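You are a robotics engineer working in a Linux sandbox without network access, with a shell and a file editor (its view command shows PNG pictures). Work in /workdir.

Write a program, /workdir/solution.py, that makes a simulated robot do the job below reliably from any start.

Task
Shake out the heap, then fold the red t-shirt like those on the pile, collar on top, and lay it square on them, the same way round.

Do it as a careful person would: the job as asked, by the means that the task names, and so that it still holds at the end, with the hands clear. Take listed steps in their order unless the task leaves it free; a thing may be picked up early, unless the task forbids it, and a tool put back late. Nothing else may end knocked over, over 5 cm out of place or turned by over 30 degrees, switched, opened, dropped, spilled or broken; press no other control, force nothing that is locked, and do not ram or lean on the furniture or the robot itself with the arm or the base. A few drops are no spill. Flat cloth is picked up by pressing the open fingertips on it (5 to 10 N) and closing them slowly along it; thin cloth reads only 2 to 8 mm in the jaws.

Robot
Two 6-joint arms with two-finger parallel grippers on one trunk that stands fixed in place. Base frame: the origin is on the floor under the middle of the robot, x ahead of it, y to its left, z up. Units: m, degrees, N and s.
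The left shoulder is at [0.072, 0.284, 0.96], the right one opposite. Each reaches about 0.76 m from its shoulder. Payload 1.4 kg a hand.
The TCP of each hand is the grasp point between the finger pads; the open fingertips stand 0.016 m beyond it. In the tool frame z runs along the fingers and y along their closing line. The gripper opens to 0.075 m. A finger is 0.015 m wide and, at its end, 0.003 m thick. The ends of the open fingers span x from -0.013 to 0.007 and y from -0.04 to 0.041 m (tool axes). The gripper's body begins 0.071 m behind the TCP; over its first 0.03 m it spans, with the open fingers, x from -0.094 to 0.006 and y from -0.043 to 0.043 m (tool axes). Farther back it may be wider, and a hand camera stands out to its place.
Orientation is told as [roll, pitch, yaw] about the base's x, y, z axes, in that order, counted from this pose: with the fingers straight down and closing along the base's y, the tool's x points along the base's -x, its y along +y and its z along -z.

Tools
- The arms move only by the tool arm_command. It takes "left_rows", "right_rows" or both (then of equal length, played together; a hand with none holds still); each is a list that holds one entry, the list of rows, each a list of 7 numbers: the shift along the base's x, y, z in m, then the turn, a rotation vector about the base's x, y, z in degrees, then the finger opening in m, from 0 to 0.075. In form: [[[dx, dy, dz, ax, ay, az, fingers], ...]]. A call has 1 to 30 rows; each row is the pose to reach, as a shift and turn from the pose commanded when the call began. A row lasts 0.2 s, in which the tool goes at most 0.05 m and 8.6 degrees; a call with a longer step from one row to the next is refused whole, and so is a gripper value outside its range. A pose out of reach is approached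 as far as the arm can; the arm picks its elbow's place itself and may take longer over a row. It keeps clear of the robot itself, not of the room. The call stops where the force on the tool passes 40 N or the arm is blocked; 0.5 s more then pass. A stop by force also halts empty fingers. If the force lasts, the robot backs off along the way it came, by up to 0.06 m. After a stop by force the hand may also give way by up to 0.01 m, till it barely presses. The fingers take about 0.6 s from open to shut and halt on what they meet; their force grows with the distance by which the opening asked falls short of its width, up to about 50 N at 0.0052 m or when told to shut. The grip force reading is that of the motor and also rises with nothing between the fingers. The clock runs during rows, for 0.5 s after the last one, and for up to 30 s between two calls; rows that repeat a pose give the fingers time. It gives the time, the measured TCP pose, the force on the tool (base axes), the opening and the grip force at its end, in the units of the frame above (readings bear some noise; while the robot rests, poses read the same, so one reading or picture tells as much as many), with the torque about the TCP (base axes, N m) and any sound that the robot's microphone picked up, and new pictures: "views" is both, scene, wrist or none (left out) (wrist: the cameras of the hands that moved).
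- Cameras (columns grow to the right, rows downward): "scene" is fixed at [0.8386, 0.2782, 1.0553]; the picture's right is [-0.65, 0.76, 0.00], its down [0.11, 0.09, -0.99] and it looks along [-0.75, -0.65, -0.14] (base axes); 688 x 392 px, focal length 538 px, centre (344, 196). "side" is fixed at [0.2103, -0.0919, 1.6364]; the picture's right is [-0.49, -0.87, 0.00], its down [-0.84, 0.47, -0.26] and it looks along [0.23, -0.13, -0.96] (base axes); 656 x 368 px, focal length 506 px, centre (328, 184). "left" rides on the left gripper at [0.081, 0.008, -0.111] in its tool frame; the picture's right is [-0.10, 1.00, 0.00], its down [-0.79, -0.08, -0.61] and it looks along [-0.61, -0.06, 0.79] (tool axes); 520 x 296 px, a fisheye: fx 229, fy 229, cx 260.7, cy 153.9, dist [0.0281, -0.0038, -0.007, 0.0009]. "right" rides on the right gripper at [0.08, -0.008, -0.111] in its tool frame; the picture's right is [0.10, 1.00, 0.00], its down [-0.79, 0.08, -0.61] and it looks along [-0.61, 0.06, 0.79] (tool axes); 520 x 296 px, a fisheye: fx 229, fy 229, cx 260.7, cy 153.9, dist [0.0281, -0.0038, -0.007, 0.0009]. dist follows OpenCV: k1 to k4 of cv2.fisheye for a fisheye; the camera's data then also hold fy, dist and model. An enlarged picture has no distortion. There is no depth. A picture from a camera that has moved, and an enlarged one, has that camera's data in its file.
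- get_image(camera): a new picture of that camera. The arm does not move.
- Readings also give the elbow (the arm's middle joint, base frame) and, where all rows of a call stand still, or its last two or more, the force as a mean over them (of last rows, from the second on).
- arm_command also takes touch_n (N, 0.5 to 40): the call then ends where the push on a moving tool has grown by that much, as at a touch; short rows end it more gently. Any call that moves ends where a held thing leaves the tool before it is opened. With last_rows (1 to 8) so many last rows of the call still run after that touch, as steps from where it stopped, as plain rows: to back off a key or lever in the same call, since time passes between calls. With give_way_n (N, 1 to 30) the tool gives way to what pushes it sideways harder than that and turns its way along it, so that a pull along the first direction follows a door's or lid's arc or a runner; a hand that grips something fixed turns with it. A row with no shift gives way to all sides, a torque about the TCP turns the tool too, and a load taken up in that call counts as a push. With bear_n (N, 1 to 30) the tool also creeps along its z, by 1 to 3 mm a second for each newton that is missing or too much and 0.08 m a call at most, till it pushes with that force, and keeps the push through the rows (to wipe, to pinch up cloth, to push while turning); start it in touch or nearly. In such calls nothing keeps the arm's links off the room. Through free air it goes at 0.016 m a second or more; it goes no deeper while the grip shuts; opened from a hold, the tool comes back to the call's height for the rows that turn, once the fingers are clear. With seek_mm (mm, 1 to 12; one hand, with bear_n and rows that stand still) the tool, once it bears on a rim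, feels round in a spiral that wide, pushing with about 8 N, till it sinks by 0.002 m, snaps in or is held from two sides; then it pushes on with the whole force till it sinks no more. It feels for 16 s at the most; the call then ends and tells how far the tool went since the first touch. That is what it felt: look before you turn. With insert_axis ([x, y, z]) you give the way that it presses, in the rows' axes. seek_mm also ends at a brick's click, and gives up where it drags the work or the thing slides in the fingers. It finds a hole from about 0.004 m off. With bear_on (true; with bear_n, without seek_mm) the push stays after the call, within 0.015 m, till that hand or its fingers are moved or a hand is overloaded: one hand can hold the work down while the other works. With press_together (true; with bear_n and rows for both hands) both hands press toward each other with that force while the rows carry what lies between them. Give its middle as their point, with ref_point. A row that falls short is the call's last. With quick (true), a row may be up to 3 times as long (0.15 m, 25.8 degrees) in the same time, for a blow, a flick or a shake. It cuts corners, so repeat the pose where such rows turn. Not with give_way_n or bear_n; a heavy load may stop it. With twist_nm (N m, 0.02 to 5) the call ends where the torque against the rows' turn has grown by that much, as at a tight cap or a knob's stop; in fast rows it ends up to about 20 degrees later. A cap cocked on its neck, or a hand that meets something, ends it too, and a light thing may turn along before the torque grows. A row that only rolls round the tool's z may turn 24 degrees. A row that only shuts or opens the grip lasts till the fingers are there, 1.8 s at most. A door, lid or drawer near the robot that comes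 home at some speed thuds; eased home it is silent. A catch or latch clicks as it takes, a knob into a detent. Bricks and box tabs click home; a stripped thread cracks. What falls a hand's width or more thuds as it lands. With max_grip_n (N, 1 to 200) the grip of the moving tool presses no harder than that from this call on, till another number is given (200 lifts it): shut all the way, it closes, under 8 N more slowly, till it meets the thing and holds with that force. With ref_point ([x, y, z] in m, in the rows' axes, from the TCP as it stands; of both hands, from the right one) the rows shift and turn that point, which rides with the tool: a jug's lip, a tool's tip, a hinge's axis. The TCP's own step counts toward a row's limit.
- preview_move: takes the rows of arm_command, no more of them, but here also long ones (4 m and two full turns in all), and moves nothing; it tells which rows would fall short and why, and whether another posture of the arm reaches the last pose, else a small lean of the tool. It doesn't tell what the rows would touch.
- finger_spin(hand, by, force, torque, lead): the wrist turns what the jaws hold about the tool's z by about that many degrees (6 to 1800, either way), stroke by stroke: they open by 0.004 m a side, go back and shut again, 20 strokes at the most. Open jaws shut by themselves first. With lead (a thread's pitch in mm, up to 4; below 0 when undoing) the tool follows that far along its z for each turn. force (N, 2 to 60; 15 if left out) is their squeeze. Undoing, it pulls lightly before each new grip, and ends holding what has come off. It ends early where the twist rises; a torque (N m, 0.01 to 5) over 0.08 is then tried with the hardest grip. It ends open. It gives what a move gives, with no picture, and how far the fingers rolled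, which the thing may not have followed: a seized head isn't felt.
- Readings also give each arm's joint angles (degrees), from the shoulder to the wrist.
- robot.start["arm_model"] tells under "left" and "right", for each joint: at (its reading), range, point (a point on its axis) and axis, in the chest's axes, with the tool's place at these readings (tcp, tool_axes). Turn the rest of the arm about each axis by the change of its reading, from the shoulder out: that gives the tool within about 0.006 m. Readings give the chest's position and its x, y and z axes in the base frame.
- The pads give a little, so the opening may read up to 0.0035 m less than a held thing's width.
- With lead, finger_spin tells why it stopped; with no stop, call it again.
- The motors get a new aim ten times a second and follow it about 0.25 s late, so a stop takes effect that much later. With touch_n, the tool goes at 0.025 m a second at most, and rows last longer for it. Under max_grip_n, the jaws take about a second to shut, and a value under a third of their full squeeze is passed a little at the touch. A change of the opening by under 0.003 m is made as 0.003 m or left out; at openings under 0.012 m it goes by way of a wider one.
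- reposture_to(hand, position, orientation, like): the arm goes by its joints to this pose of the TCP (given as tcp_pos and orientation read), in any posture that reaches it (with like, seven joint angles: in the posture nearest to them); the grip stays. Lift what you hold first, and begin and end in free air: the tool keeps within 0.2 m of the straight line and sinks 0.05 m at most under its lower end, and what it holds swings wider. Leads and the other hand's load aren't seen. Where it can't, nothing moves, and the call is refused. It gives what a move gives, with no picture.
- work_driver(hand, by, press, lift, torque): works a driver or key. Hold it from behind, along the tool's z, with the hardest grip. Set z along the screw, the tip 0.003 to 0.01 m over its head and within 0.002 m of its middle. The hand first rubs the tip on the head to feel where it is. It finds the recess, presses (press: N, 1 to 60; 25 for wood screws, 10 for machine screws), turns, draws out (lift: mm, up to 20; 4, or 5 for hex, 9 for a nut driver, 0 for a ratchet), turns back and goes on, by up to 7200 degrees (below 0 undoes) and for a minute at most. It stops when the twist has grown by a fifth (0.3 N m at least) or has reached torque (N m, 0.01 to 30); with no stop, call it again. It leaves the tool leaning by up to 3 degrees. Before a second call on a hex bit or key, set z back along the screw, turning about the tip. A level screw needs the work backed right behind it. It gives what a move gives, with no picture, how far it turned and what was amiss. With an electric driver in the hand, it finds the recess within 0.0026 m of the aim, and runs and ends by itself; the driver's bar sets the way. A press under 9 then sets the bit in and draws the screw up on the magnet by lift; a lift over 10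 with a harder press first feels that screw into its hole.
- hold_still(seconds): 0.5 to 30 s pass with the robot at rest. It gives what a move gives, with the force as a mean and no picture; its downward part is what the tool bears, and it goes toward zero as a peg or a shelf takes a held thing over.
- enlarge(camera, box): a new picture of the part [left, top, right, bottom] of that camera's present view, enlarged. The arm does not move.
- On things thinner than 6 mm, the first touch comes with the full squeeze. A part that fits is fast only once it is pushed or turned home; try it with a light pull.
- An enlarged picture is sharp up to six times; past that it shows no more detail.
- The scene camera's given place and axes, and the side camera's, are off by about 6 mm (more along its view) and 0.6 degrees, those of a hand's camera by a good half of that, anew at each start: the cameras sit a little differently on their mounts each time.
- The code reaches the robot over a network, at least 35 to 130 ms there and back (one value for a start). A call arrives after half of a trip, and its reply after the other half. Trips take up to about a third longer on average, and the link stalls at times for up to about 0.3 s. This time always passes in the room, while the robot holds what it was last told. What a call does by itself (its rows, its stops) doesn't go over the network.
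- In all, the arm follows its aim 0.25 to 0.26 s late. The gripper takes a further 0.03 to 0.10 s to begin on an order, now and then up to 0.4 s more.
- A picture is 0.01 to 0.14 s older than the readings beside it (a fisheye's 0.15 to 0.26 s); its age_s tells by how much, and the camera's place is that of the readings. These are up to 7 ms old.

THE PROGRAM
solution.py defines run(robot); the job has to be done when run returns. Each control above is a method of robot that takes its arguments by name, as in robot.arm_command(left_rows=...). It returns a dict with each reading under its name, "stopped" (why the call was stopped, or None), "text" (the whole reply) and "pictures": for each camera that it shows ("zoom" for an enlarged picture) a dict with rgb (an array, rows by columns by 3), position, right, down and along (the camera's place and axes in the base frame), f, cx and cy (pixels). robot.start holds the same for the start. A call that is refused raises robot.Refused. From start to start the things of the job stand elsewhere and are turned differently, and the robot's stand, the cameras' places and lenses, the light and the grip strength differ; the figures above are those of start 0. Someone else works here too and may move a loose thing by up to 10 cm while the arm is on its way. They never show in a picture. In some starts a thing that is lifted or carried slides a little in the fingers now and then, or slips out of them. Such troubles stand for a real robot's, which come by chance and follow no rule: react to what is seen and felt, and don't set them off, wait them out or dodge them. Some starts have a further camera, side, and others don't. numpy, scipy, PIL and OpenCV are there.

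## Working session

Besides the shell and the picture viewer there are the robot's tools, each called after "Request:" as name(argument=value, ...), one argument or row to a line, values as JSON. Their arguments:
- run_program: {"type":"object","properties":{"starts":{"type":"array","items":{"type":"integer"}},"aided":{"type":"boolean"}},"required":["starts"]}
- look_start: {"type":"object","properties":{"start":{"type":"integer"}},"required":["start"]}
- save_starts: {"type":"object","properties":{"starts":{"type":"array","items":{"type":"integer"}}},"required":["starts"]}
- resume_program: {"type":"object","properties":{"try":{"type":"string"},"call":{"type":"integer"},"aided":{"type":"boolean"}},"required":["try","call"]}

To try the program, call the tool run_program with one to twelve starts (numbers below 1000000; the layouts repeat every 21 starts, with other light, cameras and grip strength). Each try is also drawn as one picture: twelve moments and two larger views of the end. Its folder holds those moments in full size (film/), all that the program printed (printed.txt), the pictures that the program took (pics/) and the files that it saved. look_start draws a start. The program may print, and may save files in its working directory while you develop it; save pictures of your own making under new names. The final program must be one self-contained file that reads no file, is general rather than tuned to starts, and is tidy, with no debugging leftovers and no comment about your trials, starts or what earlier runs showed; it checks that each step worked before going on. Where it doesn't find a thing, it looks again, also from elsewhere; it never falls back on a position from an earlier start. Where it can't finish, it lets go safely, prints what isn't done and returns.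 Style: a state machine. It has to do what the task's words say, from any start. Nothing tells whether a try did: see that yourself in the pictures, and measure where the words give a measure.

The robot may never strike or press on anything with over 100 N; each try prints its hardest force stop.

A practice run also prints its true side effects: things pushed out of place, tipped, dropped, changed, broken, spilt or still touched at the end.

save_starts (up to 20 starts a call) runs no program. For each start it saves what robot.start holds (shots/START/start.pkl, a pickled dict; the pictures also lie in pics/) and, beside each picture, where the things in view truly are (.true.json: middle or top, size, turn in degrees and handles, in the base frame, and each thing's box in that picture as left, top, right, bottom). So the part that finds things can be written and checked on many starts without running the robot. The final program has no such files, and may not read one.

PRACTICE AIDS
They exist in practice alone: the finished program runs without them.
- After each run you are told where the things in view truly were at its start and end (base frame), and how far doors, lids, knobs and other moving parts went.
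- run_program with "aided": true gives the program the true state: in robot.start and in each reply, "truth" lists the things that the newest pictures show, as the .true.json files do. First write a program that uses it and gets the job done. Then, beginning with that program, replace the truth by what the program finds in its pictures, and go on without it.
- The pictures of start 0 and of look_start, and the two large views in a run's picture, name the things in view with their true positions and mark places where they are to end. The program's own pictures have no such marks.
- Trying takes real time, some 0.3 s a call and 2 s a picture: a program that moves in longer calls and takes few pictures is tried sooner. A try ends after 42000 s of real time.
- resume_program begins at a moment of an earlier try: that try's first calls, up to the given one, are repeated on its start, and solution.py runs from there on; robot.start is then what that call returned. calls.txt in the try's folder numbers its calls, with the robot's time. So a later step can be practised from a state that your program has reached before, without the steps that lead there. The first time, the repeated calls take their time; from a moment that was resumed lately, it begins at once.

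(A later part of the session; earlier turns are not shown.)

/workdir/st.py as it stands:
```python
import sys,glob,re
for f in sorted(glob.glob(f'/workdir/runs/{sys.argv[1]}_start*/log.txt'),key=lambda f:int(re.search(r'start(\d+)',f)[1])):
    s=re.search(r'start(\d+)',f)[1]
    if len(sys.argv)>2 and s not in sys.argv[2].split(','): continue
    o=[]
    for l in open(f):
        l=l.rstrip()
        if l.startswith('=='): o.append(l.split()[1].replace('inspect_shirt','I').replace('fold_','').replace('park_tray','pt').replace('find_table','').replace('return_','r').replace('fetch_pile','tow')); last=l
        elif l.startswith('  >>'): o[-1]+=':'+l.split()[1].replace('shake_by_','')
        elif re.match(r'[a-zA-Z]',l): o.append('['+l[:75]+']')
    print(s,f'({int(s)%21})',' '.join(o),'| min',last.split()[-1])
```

```bash
cd /workdir; cat src/p3_cam.py src/p4_things.py; cat src/harness.py src/dev.py
```

```text
# ----------------------------------------------------------------- cameras

# Typical patterns of the joints' errors (degrees): they turn a hand much and shift it little.
ERROR_PATTERNS = np.vstack([[[-0.46, 1.43, -1.5, 2.4, 0.1, 0], [0.4, 0.1, 0, 0, 1.2, 0], [0, 0, 0, 0, 0, 2.3]], 0.4 * np.eye(6)])


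class View:
    """A picture with its camera, which may be turned about the fingertips and shifted to correct it."""

    def __init__(self, picture, hand, reply):
        self.picture, self.rgb, self.hand, self.reply = picture, picture['rgb'], hand, reply
        self.pivot, self.joints = read_pose(reply, hand)[0], np.delete(reply[hand + '_joint angles'], 2)
        self.clear = clear_of_hand(picture, reply[hand + '_gripper_width'])
        self.correct(np.zeros(3))

    def correct(self, turn, shift=0.):
        c, R = self.picture, from_rotvec(turn)
        self.turn, self.shift = turn, shift
        self.position = self.pivot + R @ (c['position'] - self.pivot) + shift
        self.axes = R @ np.array([c['right'], c['down'], c['along']]).T
        return self

    def _distort(self, angle):
        k, a = self.picture['dist'], angle * angle
        return 1 + a * (k[0] + a * (k[1] + a * (k[2] + a * k[3])))

    def project(self, points):
        c = self.picture
        x, y, z = np.moveaxis((np.asarray(points, float) - self.position) @ self.axes, -1, 0)
        if 'dist' in c:
            r = np.hypot(x, y) + 1e-12
            angle = np.arctan2(r, z)
            scale = angle * self._distort(np.minimum(angle, 1.4)) / r
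        else:
            scale = 1 / np.maximum(z, 1e-6)
        return np.stack([c['cx'] + c['f'] * scale * x, c['cy'] + c.get('fy', c['f']) * scale * y], -1)

    def rays(self, pixels):
        c = self.picture
        x = (pixels[..., 0] - c['cx']) / c['f']
        y = (pixels[..., 1] - c['cy']) / c.get('fy', c['f'])
        z = np.ones_like(x)
        if 'dist' in c:
            angle = r = np.hypot(x, y) + 1e-12
            for _ in range(6):
                angle = r / self._distort(angle)
            z = r / np.tan(angle)
        return unit(np.stack([x, y, z], -1)) @ self.axes.T

    def on_plane(self, pixels, z):
        d = self.rays(np.asarray(pixels, float))
        return self.position + d * ((z - self.position[2]) / d[..., 2])[..., None]


def sample(image, pixels, order=1):
    return map_coordinates(image, pixels.reshape(-1, 2).T[::-1], order=order).reshape(pixels.shape[:-1])


def clear_of_hand(picture, opening):
    """Mask of the pixels that neither the gripper nor the lens's rim covers."""
    mask = np.zeros(picture['rgb'].shape[:2], np.uint8)
    if 'dist' not in picture:
        return mask + 1
    cv2.circle(mask, (260, 154), 250, 1, -1)
    mask[:2] = mask[-2:] = 0
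    for s in (-1, 1):
        finger = np.array([(-14, 108), (14, 108), (100, 215), (100, 296), (-14, 296)], float)
        finger[:, 0] = 260 + s * (finger[:, 0] + 760 * opening)
        cv2.fillPoly(mask, [finger.astype(np.int32)], 0)
    mask[212:, 130:395] = 0
    return mask


def table_colour(view):
    """The table top's colour as this camera shows it."""
    pixels = view.project(at_height(np.mgrid[0.42:0.8:0.02, -0.9:0.28:0.02].reshape(2, -1).T, TABLE_Z))
    pixels = pixels[sample(view.clear, pixels, 0) > 0].astype(int)
    colours = view.rgb[pixels[:, 1], pixels[:, 0]].astype(float)
    return np.median(colours[colours[:, 2] >= np.median(colours[:, 2])], 0) if len(colours) > 30 else None


class TableEdges:
    """The table's near edge (0) and left edge (1) as one hand-camera view shows them."""

    INWARD = np.array([[1., 0, 0], [0, -1, 0]])

    def __init__(self, view, white):
        self.view = view
        rgb = cv2.GaussianBlur(view.rgb.astype(np.float32), (0, 0), 0.9) / white
        light = rgb.mean(2)
        likeness = light - 1.5 * (rgb.max(2) - rgb.min(2))
        self.likeness = np.minimum(likeness / np.percentile(likeness[view.clear > 0], 85), 1.2)
        self.on_table = np.clip((self.likeness - 0.5) / 0.15, 0, 1) * view.clear
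        self.rays = [np.zeros((0, 3))] * 2

    def _line(self, edge, offset, span, slope, count):
        """Pixels along an edge and the pixel directions that lead onto the table."""
        along = np.linspace(*span, count)
        across = np.asarray(offset)[..., None] + np.asarray(slope)[..., None] * (along - np.mean(span))
        along = np.broadcast_to(along, across.shape)
        points = at_height(np.stack([along, across] if edge else [across, along], -1), TABLE_Z)
        pixels = self.view.project(points)
        normal = unit(np.gradient(pixels, axis=-2))[..., ::-1] * [1, -1]
        inward = self.view.project(points + 0.003 * self.INWARD[edge]) - pixels
        return pixels, normal * np.sign((normal * inward).sum(-1, keepdims=True))

    def search(self, edge, limits, span, most_slope):
        """Find the edge among the lines within these limits; returns its offset, or None."""
        offset, slope = np.meshgrid(np.arange(*limits, 0.003), np.arange(-most_slope, most_slope, 0.008))
        pixels, inward = self._line(edge, offset, span, slope, 50)
        inner, outer = pixels + 2.5 * inward, pixels - 2.5 * inward
        step = np.clip(sample(self.likeness, inner) - sample(self.likeness, outer), 0, 0.25)
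        weight = sample(self.on_table, inner) * sample(self.on_table, pixels + 10 * inward)
        strength = (step * weight * sample(self.view.clear, outer, 0)).mean(-1)
        best = np.unravel_index(strength.argmax(), strength.shape)
        if strength[best] > 0.035:
            self._trace(edge, *self._line(edge, offset[best], span, slope[best], 100))
            return offset[best]

    def _trace(self, edge, pixels, inward):
        """Keep the rays through the steepest steps close to a line."""
        s = np.arange(-4.5, 4.51, 0.5)
        across = pixels[:, None] + s[:, None] * inward[:, None]
        profile = sample(self.likeness, across)
        step = profile[:, 4:] - profile[:, :-4]
        rows, best = np.arange(len(step)), step.argmax(1).clip(1, step.shape[1] - 2)
        a, b, c = (step[rows, best + i] for i in (-1, 0, 1))
        found = pixels + (s[2:-2][best] + 0.25 * (a - c) / np.minimum(a - 2 * b + c, -1e-6))[:, None] * inward
        good = (b > 0.06) & (b >= a) & (b >= c) & (sample(self.view.clear, across, 0).min(1) > 0)
        self.rays[edge] = self.view.rays(found[good & (sample(self.on_table, across[:, -1]) > 0.5)]) @ self.view.axes

    def misfit(self, corner):
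        """How far, in pixels, the traced edges lie off those through the table's corner.

        From in front of the table, the lower edge of its top may have been traced instead of the upper one.
        """
        def off(edge, z):
            normal = unit(np.cross(at_height(corner, z) - self.view.position, np.cross(self.INWARD[edge], UP)))
            return self.rays[edge] @ self.view.axes.T @ normal * self.view.picture['f']

        upper, lower = off(0, TABLE_Z), off(0, TABLE_Z - TABLE_THICKNESS * (self.view.position[0] < corner[0]))
        return np.r_[np.where(abs(upper) < abs(lower), upper, lower), off(1, TABLE_Z)]


def robust_fit(misfits, priors, start):
    """Least squares that lets go of outliers among the misfits (pixels)."""
    x = np.array(start, float)
    for scale in (4., 0.7):
        def errors(y):
            m = misfits(y)
            return np.r_[0.5 * np.sign(m) * np.sqrt(np.log1p((m / scale) ** 2)), priors(y)]
        x = least_squares(errors, x, max_nfev=30).x
    misfits(x)
    return x


class Eyes:
    """Takes hand-camera pictures and corrects their cameras by the table's edges."""

    def __init__(self, robot):
        self.robot = robot
        self.joint_errors = {h: np.zeros(6) for h in HANDS}
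        self.weights = np.zeros(2 * len(ERROR_PATTERNS))
        self.white, self.corner, self.seen = {}, None, []

    def view(self, reply, hand):
        view = View(reply['pictures'][hand], hand, reply)
        return view.correct(*misplacement(hand, view.joints, self.joint_errors[hand]))

    def calibrate(self, reply):
        """Add this reply's pictures to those that fix the table's near left corner and the joints' errors."""
        for hand in HANDS:
            if hand in reply['pictures']:
                view = self.view(reply, hand)
                white = self.white.get(hand, table_colour(view))
                if white is not None:
                    self.white[hand] = white
                    self.seen.append(TableEdges(view, white))
                    self._find_edges(self.seen[-1], 0.05)
        if self.corner is None:
            return False

        first_own = 2 + len(self.weights)

        def misfits(x):
            self.weights = x[2:first_own]
            self.joint_errors.update(zip(HANDS, self.weights.reshape(2, -1) @ ERROR_PATTERNS))
            for edges, own in zip(self.seen, x[first_own:].reshape(-1, 6)):
                view = edges.view
                turn, shift = misplacement(view.hand, view.joints, self.joint_errors[view.hand])
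                view.correct(turn + 0.5 * own[:3], shift + 0.0025 * own[3:])
            return np.concatenate([edges.misfit(self.corner + x[:2] / 1000) for edges in self.seen])

        x = robust_fit(misfits, lambda x: x[2:], np.r_[0, 0, self.weights, np.zeros(6 * len(self.seen))])
        self.corner = self.corner + x[:2] / 1000
        return True

    def _find_edges(self, edges, doubt):
        y = edges.view.position[1]
        half = 1.6 * (edges.view.position[2] - TABLE_Z)
        span = max(y - half, -0.95), min(y + half, 0.28)
        if self.corner is None:
            near = edges.search(0, (0.12, 0.55), span, 0.16)
            left = near and edges.search(1, (0.15, 0.6), (near + 0.04, near + 0.45), 0.16)
            self.corner = np.array([near, left]) if left else None
        else:
            near, left = self.corner
            doubt_left = doubt * (1 + 2 * abs(left - y))
            edges.search(0, (near - doubt, near + doubt), span, 3 * doubt)
            edges.search(1, (left - doubt_left, left + doubt_left), (near + 0.02, near + min(half, 0.55)), 3 * doubt)

    def survey(self, reply, hand):
        """A view from afar, set right by the table's edges in it."""
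        view = self.view(reply, hand)
        edges, turn, shift = TableEdges(view, self.white[hand]), view.turn, view.shift
        self._find_edges(edges, 0.03)

        def misfits(x):
            view.correct(turn + x[:3], shift + x[3:] / 1000)
            return edges.misfit(self.corner)

        robust_fit(misfits, lambda x: x / [0.8, 0.8, 0.8, 3, 3, 3], np.zeros(6))
        return view

    def enlarged(self, view, points):
        """A sharper picture of these points from the camera that took the view."""
        pixels = view.project(points)
        size = view.rgb.shape[1::-1]
        low = np.clip(pixels.min(0), 0, np.subtract(size, 24))
        high = np.clip(pixels.max(0), low + 24, size)
        picture = self.robot.enlarge(camera=view.hand, box=[int(v) for v in (*low, *high)])['pictures']['zoom']
        return View(picture, view.hand, view.reply).correct(view.turn, view.shift)

    def top(self, view, z, box=None, cell=0.002):
        near, left = self.corner
        return TopView(view, self.white[view.hand], z, box or (near - 0.08, near + 0.78, left - 1.38, left + 0.04), cell)


class TopView:
    """A picture redrawn as a map of the plane at height z: rows run along x, columns along y."""

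    def __init__(self, view, white, z, box, cell):
        self.view, self.z, self.cell, self.origin = view, z, cell, np.array([box[0], box[2]])
        self.points = np.moveaxis(np.mgrid[box[0]:box[1]:cell, box[2]:box[3]:cell], 0, -1)
        pixels = view.project(at_height(self.points, z)).astype(np.float32)
        self.rgb = (cv2.remap(view.rgb, pixels, None, cv2.INTER_CUBIC) + 3.) / (white + 3)
        self.clear = cv2.remap(view.clear, pixels, None, cv2.INTER_NEAREST) > 0
        r, g, b = np.moveaxis(np.log(cv2.GaussianBlur(self.rgb, (0, 0), 1.)), -1, 0)
        self.hue, self.chroma = np.degrees(np.arctan2(g - b, r - g)), np.hypot(g - b, r - g)

    def coloured(self, hues, chroma):
        mask = (self.hue > hues[0]) & (self.hue < hues[1]) & (self.chroma > chroma) & (self.rgb.max(2) > 0.15)
        return cv2.morphologyEx((mask & self.clear).astype(np.uint8), cv2.MORPH_OPEN, np.ones((3, 3), np.uint8))

    def outline(self, mask):
        """The outline of the largest patch, as points on the table, and its area."""
        contours = cv2.findContours(mask, cv2.RETR_EXTERNAL, cv2.CHAIN_APPROX_NONE)[0]
        if not contours:
            return np.zeros((0, 2)), 0.
        contour = max(contours, key=cv2.contourArea)
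        return self.origin + contour[:, 0, ::-1] * self.cell, cv2.contourArea(contour) * self.cell ** 2

    def in_sight(self, points):
        """Which of the points lie well within what the camera sees."""
        return self.value(cv2.erode(self.clear.astype(np.uint8), np.ones((5, 5))), points, 0) > 0

    def value(self, image, points, order=1):
        return sample(image, ((points - self.origin) / self.cell)[..., ::-1], order)


# ---------------------------------------------------------- tray and pile

RED = (-15, 30), 0.33
CARDBOARD = (34, 63), 0.17
TRAY_HEIGHT = 0.055
PILE_HEIGHT, SHIRT_HEIGHT = 0.042, 0.02
PILE_TOP = TABLE_Z + PILE_HEIGHT


class Box(Frame):
    """A rectangle on the table; `half` holds half its length (along u) and half its width."""

    def __init__(self, x, y, angle, half):
        super().__init__(x, y, angle)
        self.half = np.array(half, float)

    def corners(self):
        return self.world(self.half * [(-1, -1), (1, -1), (1, 1), (-1, 1)])

    def turned_to(self, angle):
        """The same rectangle, described by the one of its four headings nearest to angle."""
        quarters = int(np.round(wrap(angle - self.angle) / 90))
        return Box(*self.origin, wrap(self.angle + 90 * quarters), self.half[::-1] if quarters % 2 else self.half)

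    def lengthwise(self, angle):
        """The same rectangle, headed along its longer side and within a right angle of angle."""
        longer = self.angle + (90 if self.half[1] > self.half[0] else 0)
        return self.turned_to(angle + wrap(longer - angle, 180))

    def gap(self, places, half):
        """The clearance to rectangles of this half size at these places (rows of x, y, angle)."""
        offset, angle = self.local(places[..., :2]), places[..., 2] - self.angle
        c, s = abs(np.cos(np.radians(angle)))[..., None], abs(np.sin(np.radians(angle)))[..., None]
        along_own = abs(offset) - self.half - c * half - s * half[::-1]
        along_theirs = abs(turned(offset, -angle)) - half - c * self.half - s * self.half[::-1]
        return np.maximum(along_own, along_theirs).max(-1)


def outside(polygon, points):
    """Signed distance of points from a convex, anticlockwise polygon."""
    normals = unit(np.roll(polygon, -1, 0) - polygon)[:, ::-1] * [1, -1]
    return ((points[:, None] - polygon) * normals).sum(-1).max(1)


def fit_box(top, mask, depth, tolerance):
    """The upright box, with its top in the map's plane, that has the mask's outline; None if there is none."""
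    outline, area = top.outline(cv2.morphologyEx(mask, cv2.MORPH_CLOSE, np.ones((5, 5), np.uint8)))
    if area < 0.02:
        return None
    (x, y), size, angle = cv2.minAreaRect(outline.astype(np.float32))
    seen = top.in_sight(outline)
    if seen.mean() < 0.85:
        return None
    eye = top.view.position
    shrink = (eye[2] - top.z) / (eye[2] - top.z + depth)

    def errors(p):
        rim = Box(*p[:3], p[3:]).corners()
        hull = np.vstack([rim, eye[:2] + (rim - eye[:2]) * shrink])
        return outside(hull[cv2.convexHull(hull.astype(np.float32), returnPoints=False)[:, 0]], outline[seen][::2])

    fit = least_squares(errors, [x, y, angle, size[0] / 2, size[1] / 2], loss='cauchy', f_scale=0.003,
                        x_scale=[1, 1, 400, 1, 1])
    return Box(*fit.x[:3], fit.x[3:]) if np.percentile(abs(fit.fun), 70) < tolerance and min(fit.x[3:]) > 0.06 else None


def find_tray(eyes, view):
    top = eyes.top(view, TABLE_Z + TRAY_HEIGHT)
    return fit_box(top, top.coloured(*CARDBOARD), TRAY_HEIGHT, 0.005)


def pile_mask(top):
    """Cloth that is neither red nor the colour of cardboard."""
    return top.coloured((65, 181), 0.25) | top.coloured((-181, -60), 0.2)


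def find_pile(eyes, view):
    top = eyes.top(view, PILE_TOP - 0.005)
    return fit_box(top, pile_mask(top), PILE_HEIGHT - 0.01, 0.008)


def find_stack(eyes, view):
    """The pile with the red shirt on it."""
    top = eyes.top(view, PILE_TOP + SHIRT_HEIGHT / 2)
    return fit_box(top, pile_mask(top) | top.coloured(*RED), PILE_HEIGHT + SHIRT_HEIGHT / 2 - 0.005, 0.012)


def find_parcel(top):
    """The folded red shirt, in a map at the height of its top."""
    return fit_box(top, top.coloured(*RED), SHIRT_HEIGHT / 2, 0.012)


def neckline(eyes, view, neck, z, doubt=0.014):
    """How clearly the round seam of a collar's front stands out from the cloth's grain, and how far to the left it lies.

    The frame `neck` lies in the middle of the shirt's upper edge, give or take `doubt`, and heads away from its body.
    """
    zoom = eyes.enlarged(view, at_height(neck.world([(u, side * (0.066 + doubt)) for u in (doubt, -0.11) for side in (1, -1)]), z))
    x, y = neck.origin
    top = eyes.top(zoom, z, (x - 0.15, x + 0.15, y - 0.15, y + 0.15), 0.0005)
    shade = np.log(top.rgb.mean(2)).astype(np.float32)
    seams = cv2.GaussianBlur(shade, (0, 0), 7) - cv2.GaussianBlur(shade, (0, 0), 2)
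    u, v, radius = (a[..., None] for a in np.mgrid[-0.085:doubt - 0.059:0.001, -doubt:doubt + 0.001:0.002, 0.045:0.066:0.005])
    around = np.radians(np.linspace(-55, 55, 60))

    def darkness(bend):
        rise = 1 - np.cos(around)
        arcs = np.stack([u + radius * (rise if bend > 0 else rise.max() - rise), v + radius * np.sin(around)], -1)
        return np.percentile(top.value(seams, neck.world(arcs)), 35, axis=-1)

    like_a_collar, the_other_way = darkness(1), darkness(-1)
    return (like_a_collar.max() - the_other_way.mean()) / the_other_way.std(), v.flat[like_a_collar.argmax()]
"""Dev harness: logs states, keeps replies, can begin at a given state."""
from dev import *
import prog
from prog import *
prog.print=log
class Stop(Exception): pass
def show(x):
    if isinstance(x,Box): return f'Box({x.place} {2*x.half})'
    if isinstance(x,Frame): return f'Frame({x.place})'
    if isinstance(x,(Arms,Eyes,View,Cloth,Path,dict)) or callable(x): return '.'
    if isinstance(x,float): return '%.3f'%x
    if isinstance(x,(tuple,list)): return '('+', '.join(map(show,x))+')'
    return str(x)
def spy(name):
    f=getattr(prog,name)
    def g(*a,**k):
        if name.startswith(('find','neckline','plan')):
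            r=f(*a,**k); log('   ',name,*map(show,a),'->',show(r) if not isinstance(r,Cloth) else 'area %.3f len %.3f hem %.2f'%(r.area,np.ptp(r.outline[:,0]),r.hem()[1])); return r
        log('  >',name,*map(show,a)); return f(*a,**k)
    setattr(prog,name,g)
for n in 'find_tray find_pile find_stack find_parcel find_cloth neckline plan_slide slide_tray tow push swing_round lay_on_pile fold_hem_to_collar'.split(): spy(n)
def spy_method(name):
    f=getattr(Job,name)
    def g(s,*a,**k): log('  >>',name,*map(show,a)); return f(s,*a,**k)
    setattr(Job,name,g)
for n in 'shake_by_ends shake_by_hem move_to_middle turn_over draw_nearer'.split(): spy_method(n)
_off=Cloth.offset
def offset(s,reply,hand,point):
    r=_off(s,reply,hand,point); log('    offset',hand,point,r); return r
Cloth.offset=offset
def spy_spread(name):
    f=getattr(Spread,name)
    def g(s,*a,**k):
        r=f(s,*a,**k); log('    held',name,*map(show,a),'half_span %.3f'%s.half_span,[round(v) for v in s.rolls.values()])
        if name in('stretch','shake') and s.arms.robot.peek: s.arms.robot.get_image(camera='scene')
        return r
    setattr(Spread,name,g)
for n in 'stretch shake lay_away fling draw_to'.split(): spy_spread(n)
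_fof=Cloth.flaw_of_fold
def flaw_of_fold(s,frame,side):
    log('    widths',side,[round(float(s.extent(frame,side,u,u+.06)),3) for u in np.arange(.02,.36,.06)]); return _fof(s,frame,side)
Cloth.flaw_of_fold=flaw_of_fold
_side=Side.take
def take(s):
    log('  > fold_side . .',show(s.shirt),s.hand,s.holds); return _side(s)
Side.take=take
_flaw=Cloth.flaw
def flaw(s,frame,half):
    r=_flaw(s,frame,half); log('    flaw',show(frame),'half %.3f'%half,'neck',frame.local(s.neck(frame).origin),'sleeves',[round(s.extent(frame,k,ARMPIT-.03,LENGTH),3) for k in(1,-1)],r); return r
Cloth.flaw=flaw
STATES='find_table park_tray inspect_shirt fold_left fold_right fold_in_half turn_round check_turn fetch_pile stack check_stack return_pile return_tray finish'.split()
def go(robot,begin=None,stop=(),cls=Job,minutes=600,peek=False):
    t0=time.time()
    rec=Rec(robot); rec.peek=peek; job=rec.job=cls(rec)
    def wrap_state(name,f):
        def g():
            log('==',name,'call',rec.n,'t %.0f'%job.arms.reply['t'],'min %.0f'%((time.time()-t0)/60))
            if name in stop or time.time()-t0>60*minutes: raise Stop
            return f()
        g.__name__=name; return g
    for n in STATES: setattr(job,n,wrap_state(n,getattr(job,n)))
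    if begin:
        def find_table(): return begin(job)
        job.find_table=find_table
    try: job.run()
    except Stop: pass
    except Exception:
        import traceback; log(traceback.format_exc()); print('CRASH')
    return job
def old_calibration(job,*specs):
    for run,n in specs: job.eyes.calibrate(load(run)[n][3])
import sys,time,pickle,re,os
sys.path.insert(0,'/workdir/src')
import numpy as np, cv2
np.set_printoptions(precision=3,suppress=True,linewidth=200)
def log(*a):
    with open('log.txt','a') as f: print(*a,file=f)
def start_no(): return int(re.search(r'start(\d+)',os.getcwd()).group(1))
class Rec:
    """Dev wrapper: logs and keeps every reply."""
    def __init__(s,robot):
        s._r=robot; s.start=robot.start; s.Refused=robot.Refused; s.n=0; s.T={}; s.job=None; s.dump('start',{},robot.start)
    def dump(s,name,kw,r):
        for t in r.get('truth',[]): s.T[t['name']]=t
        with open('rec.pkl','ab') as f: pickle.dump((s.n,name,kw,r),f)
    def __getattr__(s,name):
        def call(**kw):
            t=time.time(); r=getattr(s._r,name)(**kw); s.n+=1; s.dump(name,kw,r)
            if name=='arm_command':
                extra=[l for l in r['text'].split('\n') if l and not l.startswith(('t:','left_','right_','chest','left joint','right joint'))]
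                o=f"#{s.n} t{r['t']:.1f} {time.time()-t:.0f}s"
                for h in('left','right'):
                    if h+'_rows' in kw: o+=f" | {h[0]} {np.array(r[h+'_tcp_pos'])} F{np.array(r[h+'_force']).round().astype(int)} w{r[h+'_gripper_width']*1000:.1f} g{r[h+'_grip_force']:.0f}"
                log(o,r['stopped'] or '',*extra)
                for t in r.get('truth',[]):
                    if not kw.get('views'): break
                    if t['name'].startswith('red'): log('     truth red',t.get('centre'),t.get('own_corners'),t.get('neck'),t.get('lies_open'),t.get('top_z'))
                    else: log('     truth',t['name'][:13],t.get('centre'),t.get('yaw'),t.get('tilt'))
            return r
        return call
def load(run):
    o=[]
    with open(f'/workdir/runs/{run}/rec.pkl','rb') as f:
        while True:
            try: o.append(pickle.load(f))
            except EOFError: return o
def picture(top): return (np.clip(top.rgb[::-1,::-1,::-1],0,1.4)*180).astype(np.uint8).copy()
def px(top,p): return (np.array(top.rgb.shape[1::-1])-1-((np.asarray(p)[...,:2]-top.origin)/top.cell)[...,::-1]).round().astype(np.int32)
def sheet(ims,cols,out='/workdir/view/a.jpg'):
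    H=max(i.shape[0] for i in ims); W=max(i.shape[1] for i in ims); ims=[np.pad(i,((0,H-i.shape[0]),(0,W-i.shape[1]),(0,0))) for i in ims]
    while len(ims)%cols: ims.append(np.zeros_like(ims[0]))
    cv2.imwrite(out,np.vstack([np.hstack(ims[i:i+cols]) for i in range(0,len(ims),cols)]))
```

```bash
cd /workdir; ls runs | tail -14; python3 st.py 031 2>&1 | cut -c1-420 | head -60; ls /tmp/*.py | head -50
```

```text
030_start98
030_start99
031_start105
031_start106
031_start108
031_start109
031_start110
031_start111
031_start112
031_start115
031_start116
031_start119
031_start121
031_start125
105 (0)  pt pt I:ends I:hem I:turn_over [inspect_shirt: stopped in row 7 (left hand): the force on the tool passed i] I [inspect_shirt: stopped in row 3 (left hand): the force on the tool passed i] [freeing the hands: stopped in row 7 (left hand): the force on the tool pass] I:turn_over I:hem I left right in_half turn_round check_turn tow tow tow stack check_stack:move_to_middle [starting over: the shirt does not lie
106 (1)  pt pt I:ends I:hem I left right in_half turn_round check_turn tow tow tow stack [stack: the left hand caught no cloth] stack [stack: the left hand caught no cloth] stack [stack: the left hand caught no cloth] stack [stack: the left hand caught no cloth] stack [stack: the left hand caught no cloth] stack [stack: the left hand caught no cloth] rpile | min 162
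108 (3)  pt pt I:ends I:hem I left right in_half turn_round check_turn tow tow tow tow stack check_stack:move_to_middle [starting over: the shirt does not lie square on the pile with its collar in] rpile [return_pile: stopped in row 6 (right hand): the force on the tool passed it] rpile [return_pile: stopped in row 3 (right hand): the force on the tool passed it] rpile [return_pile: stopped in row 3 (right hand): the
109 (4)  pt pt pt I:ends I:hem I:turn_over I:hem I left right [starting over: a side is not folded straight] I:ends I:hem I left right in_half turn_round check_turn tow tow tow tow stack check_stack | min 163
110 (5)  pt pt pt I:ends I:hem I:turn_over I:hem I left right in_half turn_round check_turn tow tow tow tow stack [stack: the left hand caught no cloth] stack [stack: the left hand caught no cloth] stack [stack: the left hand caught no cloth] stack [stack: the left hand caught no cloth] stack | min 166
111 (6)  pt pt I:ends I:hem I:turn_over I:hem I:hem I:ends I left right in_half turn_round check_turn [starting over: the folded shirt did not turn as a whole] I:ends I:hem I | min 161
112 (7)  pt pt I:ends I:hem I:turn_over I:hem I left right in_half [starting over: a side is not folded straight] I:ends I:ends I:hem I:ends I:hem I:ends I:ends I | min 166
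115 (10)  pt pt pt I:ends I:hem I left right in_half turn_round check_turn tow tow tow tow stack [stack: the left hand caught no cloth] stack [stack: the left hand caught no cloth] stack [stack: the left hand caught no cloth] stack [stack: the left hand caught no cloth] stack [stack: the left hand caught no cloth] stack | min 166
116 (11)  pt pt I:ends I:hem I:turn_over I:hem I:hem I left right in_half [fold_in_half: stopped in row 4 (right hand): the held thing left the tool; ] in_half [starting over: a side is not folded straight] I:ends I:hem I left right in_half turn_round | min 165
119 (14)  pt pt I:ends I:hem I left right in_half turn_round check_turn tow tow tow stack [stack: stopped in row 10 (left hand): the force on the tool passed its limi] stack [stack: stopped in row 8 (left hand): the force on the tool passed its limit] [freeing the hands: stopped in row 7 (left hand): the force on the tool pass] stack check_stack:move_to_middle [starting over: the shirt does not lie square on the pile
121 (16)  pt pt I:ends I:hem I:turn_over I:hem I:hem I:ends I:hem I left right in_half turn_round check_turn tow tow tow tow stack check_stack rpile rpile | min 162
125 (20)  pt pt I:ends I:hem I:turn_over I:hem I:hem I:ends I:hem I left right in_half turn_round check_turn tow tow tow tow stack check_stack:move_to_middle [starting over: the shirt does not lie square on the pile with its collar in] rpile | min 162
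/tmp/a.py
/tmp/a1.py
/tmp/a2.py
/tmp/a3.py
/tmp/a4.py
/tmp/a5.py
/tmp/a6.py
/tmp/a7.py
/tmp/c1.py
/tmp/c2.py
/tmp/c30.py
/tmp/c31.py
/tmp/e1.py
/tmp/e2.py
/tmp/e3.py
/tmp/ed30a.py
/tmp/ed30b.py
/tmp/ed30c.py
/tmp/ed30d.py
/tmp/ed30e.py
/tmp/ed31a.py
/tmp/ed31b.py
/tmp/edit1.py
/tmp/f1.py
/tmp/fit.py
/tmp/g1.py
/tmp/g2.py
/tmp/g3.py
/tmp/h1.py
/tmp/h30.py
/tmp/j1.py
/tmp/j2.py
/tmp/j3.py
/tmp/j4.py
/tmp/j5.py
/tmp/j6.py
/tmp/k1.py
/tmp/k2.py
/tmp/k3.py
/tmp/k4.py
/tmp/k5.py
/tmp/k6.py
/tmp/k7.py
/tmp/k8.py
/tmp/k9.py
/tmp/lag.py
/tmp/n1.py
/tmp/n2.py
/tmp/o1.py
/tmp/o2.py
```

```bash
cd /workdir; cat /tmp/q1.py; cat seq.py; cat /tmp/r1.py; for n in 109 112 116 111; do echo == $n; grep -E "^==|widths|starting|flaw|fold_side|find_parcel" runs/031_start$n/log.txt | cut -c1-200 | head -60; done 2>&1 | head -150
```

```text
"""q1.py RUN N,N : close top views at the folding stages"""
import sys,os; sys.path.insert(0,'/workdir')
from tops import *
run=sys.argv[1]; ims=[]; want=(sys.argv[3] if len(sys.argv)>3 else 'fold_left,fold_right,fold_in_half,turn_round,check_turn,check_stack').split(',')
K=len(want); W=1560//K
for s in sys.argv[2].split(','):
    R=f'{run}_start{s}'; txt=open(f'/workdir/runs/{R}/log.txt').read().split('\n'); calls={}; n=0; st=''
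    for l in txt:
        if l.startswith('#'): n=int(l[1:].split()[0])
        if l.startswith('=='): st=l.split()[1]
        if 'find_cloth' in l and st in want and (st not in calls or st!='check_stack'): calls[st]=n
    L=load(R); V={n:(E,v) for n,E,v in surveys(R,list(calls.values()))}
    for st in want:
        if st not in calls: ims.append(np.zeros((10,W,3),np.uint8)); continue
        n=calls[st]; E,v=V[n]; t=next((t for t in L[n][3].get('truth',[]) if t['name'].startswith('red')),None)
        z=CLOTH_Z if st.startswith('fold') else .754 if st!='check_stack' else .796
        c=Cloth(E,v,z); x,y=(c.outline.min(0)+c.outline.max(0))/2; hw=.25 if st=='fold_left' else .2 if st=='fold_right' else .15; hl=.24 if st.startswith('fold') else .17
        hw=max(hw,hl/1.15)
        top=E.top(v,z,(x-hl,x+hl,y-hw,y+hw),2*hw/W); im=picture(top)
        if t:
            for c,col in zip(t['own_corners']+[t['neck']],((0,255,0),(255,0,0),(0,160,0),(255,160,0),(0,255,255))): cv2.circle(im,tuple(px(top,c)),2,col,-1)
        cv2.putText(im,f"{s} #{n} {st} {t and t['top_z']}",(2,11),0,.4,(255,0,0),1); ims.append(im[:,:W])
sheet(ims,K)
"""seq.py RUN N,N.. [max per row] : one row of shirt top views per start -> view/a.jpg"""
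import sys,os; sys.path.insert(0,'/workdir'); 
from tops import *
run=sys.argv[1]; K=int(sys.argv[3]) if len(sys.argv)>3 else 9; skip=int(sys.argv[4]) if len(sys.argv)>4 else 0; ims=[]
for s in sys.argv[2].split(','):
    R=f'{run}_start{s}'; txt=open(f'/workdir/runs/{R}/log.txt').read().split('\n'); calls={}; n=0
    for i,l in enumerate(txt):
        if l.startswith('#'): n=int(l[1:].split()[0])
        if 'find_cloth' in l: calls[n]=next((x.split()[1].replace('shake_by_','') for x in txt[i+1:i+9] if x.startswith(('  >','=='))),'')
    row=[]; last=None; L=load(R)
    for n,E,v in surveys(R,list(calls)):
        t=next((t for t in L[n][3].get('truth',[]) if t['name'].startswith('red')),None)
        if t and last is not None and abs(np.array(t['own_corners'])-last).max()<.01: continue
        last=t and np.array(t['own_corners']); y=0 if not t or abs(t['centre'][1])<.15 else t['centre'][1]
        top=E.top(v,CLOTH_Z,(.19,.87,y-.29,y+.29),.58/(1600//K)); im=picture(top)
        if t:
            for c,col in zip(t['own_corners']+[t['neck']],((0,255,0),(255,0,0),(0,160,0),(255,160,0),(0,255,255))): cv2.circle(im,tuple(px(top,c)),3,col,-1)
        cv2.putText(im,f"{s} #{n} {t and t['lies_open']} {calls[n]}",(2,11),0,.4,(255,0,0),1); row.append(im)
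    row=row[skip:skip+K]; ims+=row+[np.zeros_like(im)]*(K-len(row))
if os.path.exists('view/a.jpg'): os.remove('view/a.jpg')
sheet(ims,K)
"""r1.py RUN:N,... : parcel before the lay, with the box and the hold points"""
import sys,os; sys.path.insert(0,'/workdir')
from tops import *
ims=[]
for spec in sys.argv[1].split(','):
    run,s=spec.split(':'); R=f'{run}_start{s}'; txt=open(f'/workdir/runs/{R}/log.txt').read().split('\n'); n=0; st=''; call=None
    for l in txt:
        if l.startswith('#'): n=int(l[1:].split()[0])
        if l.startswith('=='): st=l.split()[1]
        if 'find_cloth' in l and st=='stack' and not call: call=n
    if not call: continue
    (n,E,v),=surveys(R,[call]); c=Cloth(E,v,TABLE_Z+.014); P=find_parcel(c.top).turned_to(180); x,y=P.origin
    top=E.top(v,c.top.z,(x-.15,x+.15,y-.13,y+.13),.00085); im=picture(top)
    cv2.polylines(im,[px(top,P.corners())],True,(0,255,0),1)
    if hasattr(c,'fold_edge'):
        F,half=c.fold_edge(P)
        for k in(1,-1): cv2.circle(im,tuple(px(top,F.world([-.015,k*half]))),3,(255,0,0),-1)
        print(s,P.place,F.place,half)
    cv2.putText(im,f"{s} #{n}",(2,11),0,.4,(255,0,0),1); ims.append(im)
sheet(ims,5)
== 109
== find_table call 0 t 0 min 0
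== park_tray call 1 t 6 min 0
== park_tray call 5 t 23 min 1
== park_tray call 9 t 42 min 1
== inspect_shirt call 10 t 46 min 2
== inspect_shirt call 22 t 75 min 13
    flaw Frame([ 0.374  0.015 -2.488]) half 0.160 neck [ 0.305 -0.024] sleeves [np.float64(0.19), np.float64(0.223)] it lies in creases
== inspect_shirt call 31 t 103 min 24
    flaw Frame([0.365 0.001 1.632]) half 0.157 neck [ 0.408 -0.011] sleeves [np.float64(0.237), np.float64(0.245)] None
  > fold_side . . Frame([0.365 0.001 1.632]) left {'left': array([0.318, 0.218]), 'right': array([0.022, 0.141])}
== inspect_shirt call 41 t 142 min 48
    flaw Frame([ 0.333 -0.01  18.02 ]) half 0.144 neck [0.33  0.082] sleeves [np.float64(0.177), np.float64(0.15)] it lies in creases
== inspect_shirt call 50 t 169 min 60
    flaw Frame([0.353 0.004 5.313]) half 0.153 neck [0.407 0.019] sleeves [np.float64(0.172), np.float64(0.231)] None
== fold_left call 52 t 175 min 60
  > fold_side . . Frame([ 0.353 -0.008  8.206]) left {'left': array([0.292, 0.152]), 'right': array([0.028, 0.147])}
== fold_right call 60 t 201 min 71
    widths 1 [0.077, 0.082, 0.084, 0.094, 0.133, 0.144]
starting over: a side is not folded straight
== inspect_shirt call 61 t 206 min 72
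== inspect_shirt call 71 t 233 min 83
    flaw Frame([ 0.342 -0.02   9.59 ]) half 0.159 neck [0.351 0.028] sleeves [np.float64(0.193), np.float64(0.225)] it lies in creases
== inspect_shirt call 80 t 259 min 91
    flaw Frame([0.35  0.006 1.325]) half 0.157 neck [0.409 0.01 ] sleeves [np.float64(0.206), np.float64(0.235)] None
== fold_left call 82 t 264 min 92
  > fold_side . . Frame([0.35  0.005 2.869]) left {'left': array([0.31 , 0.182]), 'right': array([0.026, 0.144])}
== fold_right call 90 t 291 min 106
    widths 1 [0.082, 0.088, 0.093, 0.095, 0.098, 0.102]
  > fold_side . . Frame([ 0.334  0.032 -0.487]) right {'right': array([0.315, 0.227]), 'left': array([0.026, 0.139])}
== fold_in_half call 98 t 323 min 118
    widths 1 [0.09, 0.094, 0.099, 0.1, 0.1, 0.102]
    widths -1 [0.092, 0.093, 0.094, 0.091, 0.087, 0.086]
== turn_round call 103 t 344 min 124
    find_parcel <prog.TopView object at 0x7f48f977e670> -> Box([ 0.523  0.024 89.496] [0.181 0.206])
== check_turn call 109 t 368 min 139
    find_parcel <prog.TopView object at 0x7f48f977e670> -> Box([ 0.505  0.013 92.168] [0.181 0.21 ])
== fetch_pile call 110 t 372 min 140
== fetch_pile call 115 t 386 min 141
== fetch_pile call 118 t 399 min 141
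== fetch_pile call 121 t 413 min 142
== stack call 122 t 418 min 143
    find_parcel <prog.TopView object at 0x7f48f977e670> -> Box([ 0.505  0.013 92.244] [0.181 0.211])
== check_stack call 130 t 451 min 163
== 112
== find_table call 0 t 0 min 0
== park_tray call 1 t 6 min 0
== park_tray call 5 t 26 min 1
== inspect_shirt call 6 t 30 min 1
== inspect_shirt call 20 t 67 min 22
    flaw Frame([0.422 0.001 3.183]) half 0.156 neck [0.261 0.003] sleeves [np.float64(0.217), np.float64(0.229)] it lies in creases
== inspect_shirt call 29 t 96 min 34
    flaw Frame([ 0.303 -0.002 -1.313]) half 0.155 neck [0.41  0.004] sleeves [np.float64(0.204), np.float64(0.216)] None
  > fold_side . . Frame([ 0.303 -0.002 -1.313]) left {'left': array([0.314, 0.186]), 'right': array([0.021, 0.142])}
== inspect_shirt call 39 t 137 min 56
    flaw Frame([ 0.28  -0.034 18.421]) half 0.124 neck [0.375 0.018] sleeves [np.float64(0.161), np.float64(0.129)] it lies in creases
== inspect_shirt call 48 t 166 min 67
    flaw Frame([ 0.312 -0.006  0.952]) half 0.152 neck [ 0.405 -0.007] sleeves [np.float64(0.192), np.float64(0.155)] None
== fold_left call 50 t 171 min 67
  > fold_side . . Frame([ 0.312 -0.011  1.495]) left {'left': array([0.317, 0.176]), 'right': array([0.024, 0.144])}
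== fold_right call 58 t 199 min 78
    widths 1 [0.079, 0.083, 0.086, 0.086, 0.085, 0.092]
  > fold_side . . Frame([ 0.302  0.01  -0.655]) right {'right': array([0.303, 0.14 ]), 'left': array([0.022, 0.148])}
== fold_in_half call 66 t 231 min 88
    widths 1 [0.086, 0.09, 0.093, 0.093, 0.092, 0.097]
    widths -1 [0.081, 0.088, 0.095, 0.101, 0.11, 0.121]
starting over: a side is not folded straight
== inspect_shirt call 67 t 236 min 88
== inspect_shirt call 76 t 263 min 100
== inspect_shirt call 86 t 298 min 118
    flaw Frame([  0.519   0.089 -30.604]) half 0.179 neck [ 0.264 -0.13 ] sleeves [np.float64(-0.056), np.float64(0.192)] it lies in creases
== inspect_shirt call 94 t 325 min 126
== inspect_shirt call 104 t 356 min 140
    flaw Frame([  0.481   0.051 -19.489]) half 0.196 neck [ 0.244 -0.078] sleeves [np.float64(-0.017), np.float64(0.207)] it lies in creases
== inspect_shirt call 112 t 382 min 147
== inspect_shirt call 122 t 414 min 158
== inspect_shirt call 132 t 446 min 166
== 116
== find_table call 0 t 0 min 0
== park_tray call 1 t 6 min 0
== park_tray call 5 t 26 min 1
== inspect_shirt call 6 t 30 min 1
== inspect_shirt call 22 t 72 min 22
    flaw Frame([0.423 0.017 2.035]) half 0.156 neck [ 0.251 -0.005] sleeves [np.float64(0.225), np.float64(0.221)] it lies in creases
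== inspect_shirt call 31 t 101 min 35
    flaw Frame([ 0.329  0.004 -0.086]) half 0.154 neck [0.408 0.   ] sleeves [np.float64(0.191), np.float64(0.219)] None
  > fold_side . . Frame([ 0.329  0.004 -0.086]) left {'left': array([0.316, 0.174]), 'right': array([0.022, 0.139])}
== inspect_shirt call 41 t 142 min 57
    flaw Frame([0.323 0.023 0.395]) half 0.147 neck [ 0.324 -0.014] sleeves [np.float64(0.22), np.float64(0.078)] it lies in creases
== inspect_shirt call 50 t 170 min 68
    flaw Frame([0.341 0.003 1.333]) half 0.151 neck [0.402 0.001] sleeves [np.float64(0.168), np.float64(0.167)] it lies in creases
== inspect_shirt call 60 t 201 min 78
    flaw Frame([0.329 0.002 1.314]) half 0.153 neck [0.404 0.008] sleeves [np.float64(0.181), np.float64(0.176)] None
== fold_left call 62 t 206 min 78
  > fold_side . . Frame([ 0.33  -0.005  2.567]) left {'left': array([0.32 , 0.161]), 'right': array([0.024, 0.143])}
== fold_right call 70 t 242 min 92
    widths 1 [0.081, 0.086, 0.092, 0.093, 0.094, 0.097]
  > fold_side . . Frame([0.313 0.016 1.883]) right {'right': array([0.315, 0.167]), 'left': array([0.02 , 0.139])}
== fold_in_half call 78 t 274 min 105
    widths 1 [0.102, 0.106, 0.113, 0.114, 0.113, 0.116]
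    widths -1 [0.073, 0.087, 0.093, 0.095, 0.103, 0.104]
== fold_in_half call 85 t 301 min 115
    widths 1 [0.076, 0.083, 0.091, 0.093, 0.096, 0.1]
    widths -1 [0.1, 0.11, 0.116, 0.116, 0.122, 0.121]
starting over: a side is not folded straight
== inspect_shirt call 86 t 304 min 115
== inspect_shirt call 95 t 331 min 127
    flaw Frame([ 0.3   -0.007  0.104]) half 0.133 neck [0.406 0.003] sleeves [np.float64(0.175), np.float64(0.129)] it lies in creases
== inspect_shirt call 105 t 360 min 140
    flaw Frame([0.332 0.008 1.79 ]) half 0.151 neck [0.404 0.003] sleeves [np.float64(0.187), np.float64(0.228)] None
== fold_left call 107 t 365 min 140
  > fold_side . . Frame([ 0.333 -0.008  4.31 ]) left {'left': array([0.319, 0.171]), 'right': array([0.029, 0.15 ])}
== fold_right call 115 t 392 min 147
    widths 1 [0.064, 0.077, 0.082, 0.088, 0.089, 0.091]
  > fold_side . . Frame([0.319 0.028 1.259]) right {'right': array([0.307, 0.225]), 'left': array([0.025, 0.145])}
== fold_in_half call 123 t 425 min 159
    widths 1 [0.076, 0.087, 0.092, 0.096, 0.096, 0.097]
    widths -1 [0.08, 0.082, 0.082, 0.08, 0.081, 0.084]
== turn_round call 130 t 452 min 165
== 111
== find_table call 0 t 0 min 0
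== park_tray call 1 t 7 min 0
== park_tray call 5 t 28 min 1
== inspect_shirt call 6 t 32 min 1
== inspect_shirt call 19 t 67 min 17
    flaw Frame([0.414 0.008 1.863]) half 0.158 neck [0.256 0.009] sleeves [np.float64(0.236), np.float64(0.222)] it lies in creases
== inspect_shirt call 28 t 95 min 28
    flaw Frame([0.333 0.005 1.33 ]) half 0.156 neck [0.41 0.  ] sleeves [np.float64(0.23), np.float64(0.205)] None
  > fold_side . . Frame([0.333 0.005 1.33 ]) left {'left': array([0.312, 0.211]), 'right': array([0.022, 0.137])}
== inspect_shirt call 38 t 134 min 48
    flaw Frame([ 0.302 -0.002 16.535]) half 0.145 neck [0.337 0.036] sleeves [np.float64(0.176), np.float64(0.143)] it lies in creases
== inspect_shirt call 47 t 162 min 61
    flaw Frame([0.321 0.004 2.272]) half 0.146 neck [0.395 0.01 ] sleeves [np.float64(0.166), np.float64(0.15)] it lies in creases
== inspect_shirt call 57 t 193 min 72
    flaw Frame([ 0.327 -0.007 -1.661]) half 0.144 neck [0.399 0.001] sleeves [np.float64(0.192), np.float64(0.141)] it lies in creases
== inspect_shirt call 67 t 224 min 85
    flaw Frame([ 0.327 -0.008 -0.428]) half 0.157 neck [ 0.409 -0.003] sleeves [np.float64(0.212), np.float64(0.17)] None
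== fold_left call 69 t 228 min 86
  > fold_side . . Frame([ 0.327 -0.009 -0.931]) left {'left': array([0.312, 0.197]), 'right': array([0.03 , 0.139])}
== fold_right call 77 t 260 min 97
    widths 1 [0.09, 0.093, 0.095, 0.094, 0.093, 0.093]
  > fold_side . . Frame([ 0.325  0.005 -2.594]) right {'right': array([0.309, 0.148]), 'left': array([0.023, 0.147])}
== fold_in_half call 85 t 290 min 110
    widths 1 [0.095, 0.1, 0.101, 0.101, 0.098, 0.099]
    widths -1 [0.083, 0.09, 0.093, 0.095, 0.094, 0.111]
== turn_round call 92 t 317 min 120
    find_parcel <prog.TopView object at 0x7fcab12b7c50> -> Box([ 0.519 -0.035 88.414] [0.211 0.209])
== check_turn call 98 t 347 min 138
    find_parcel <prog.TopView object at 0x7fcab12b7c50> -> Box([ 0.51   0.031 62.033] [0.202 0.21 ])
starting over: the folded shirt did not turn as a whole
```

```bash
cd /workdir; python3 seq.py 031 109,111,112,116,121,125 8 2 2>&1 | tail -3
```

```text
(no output)
```

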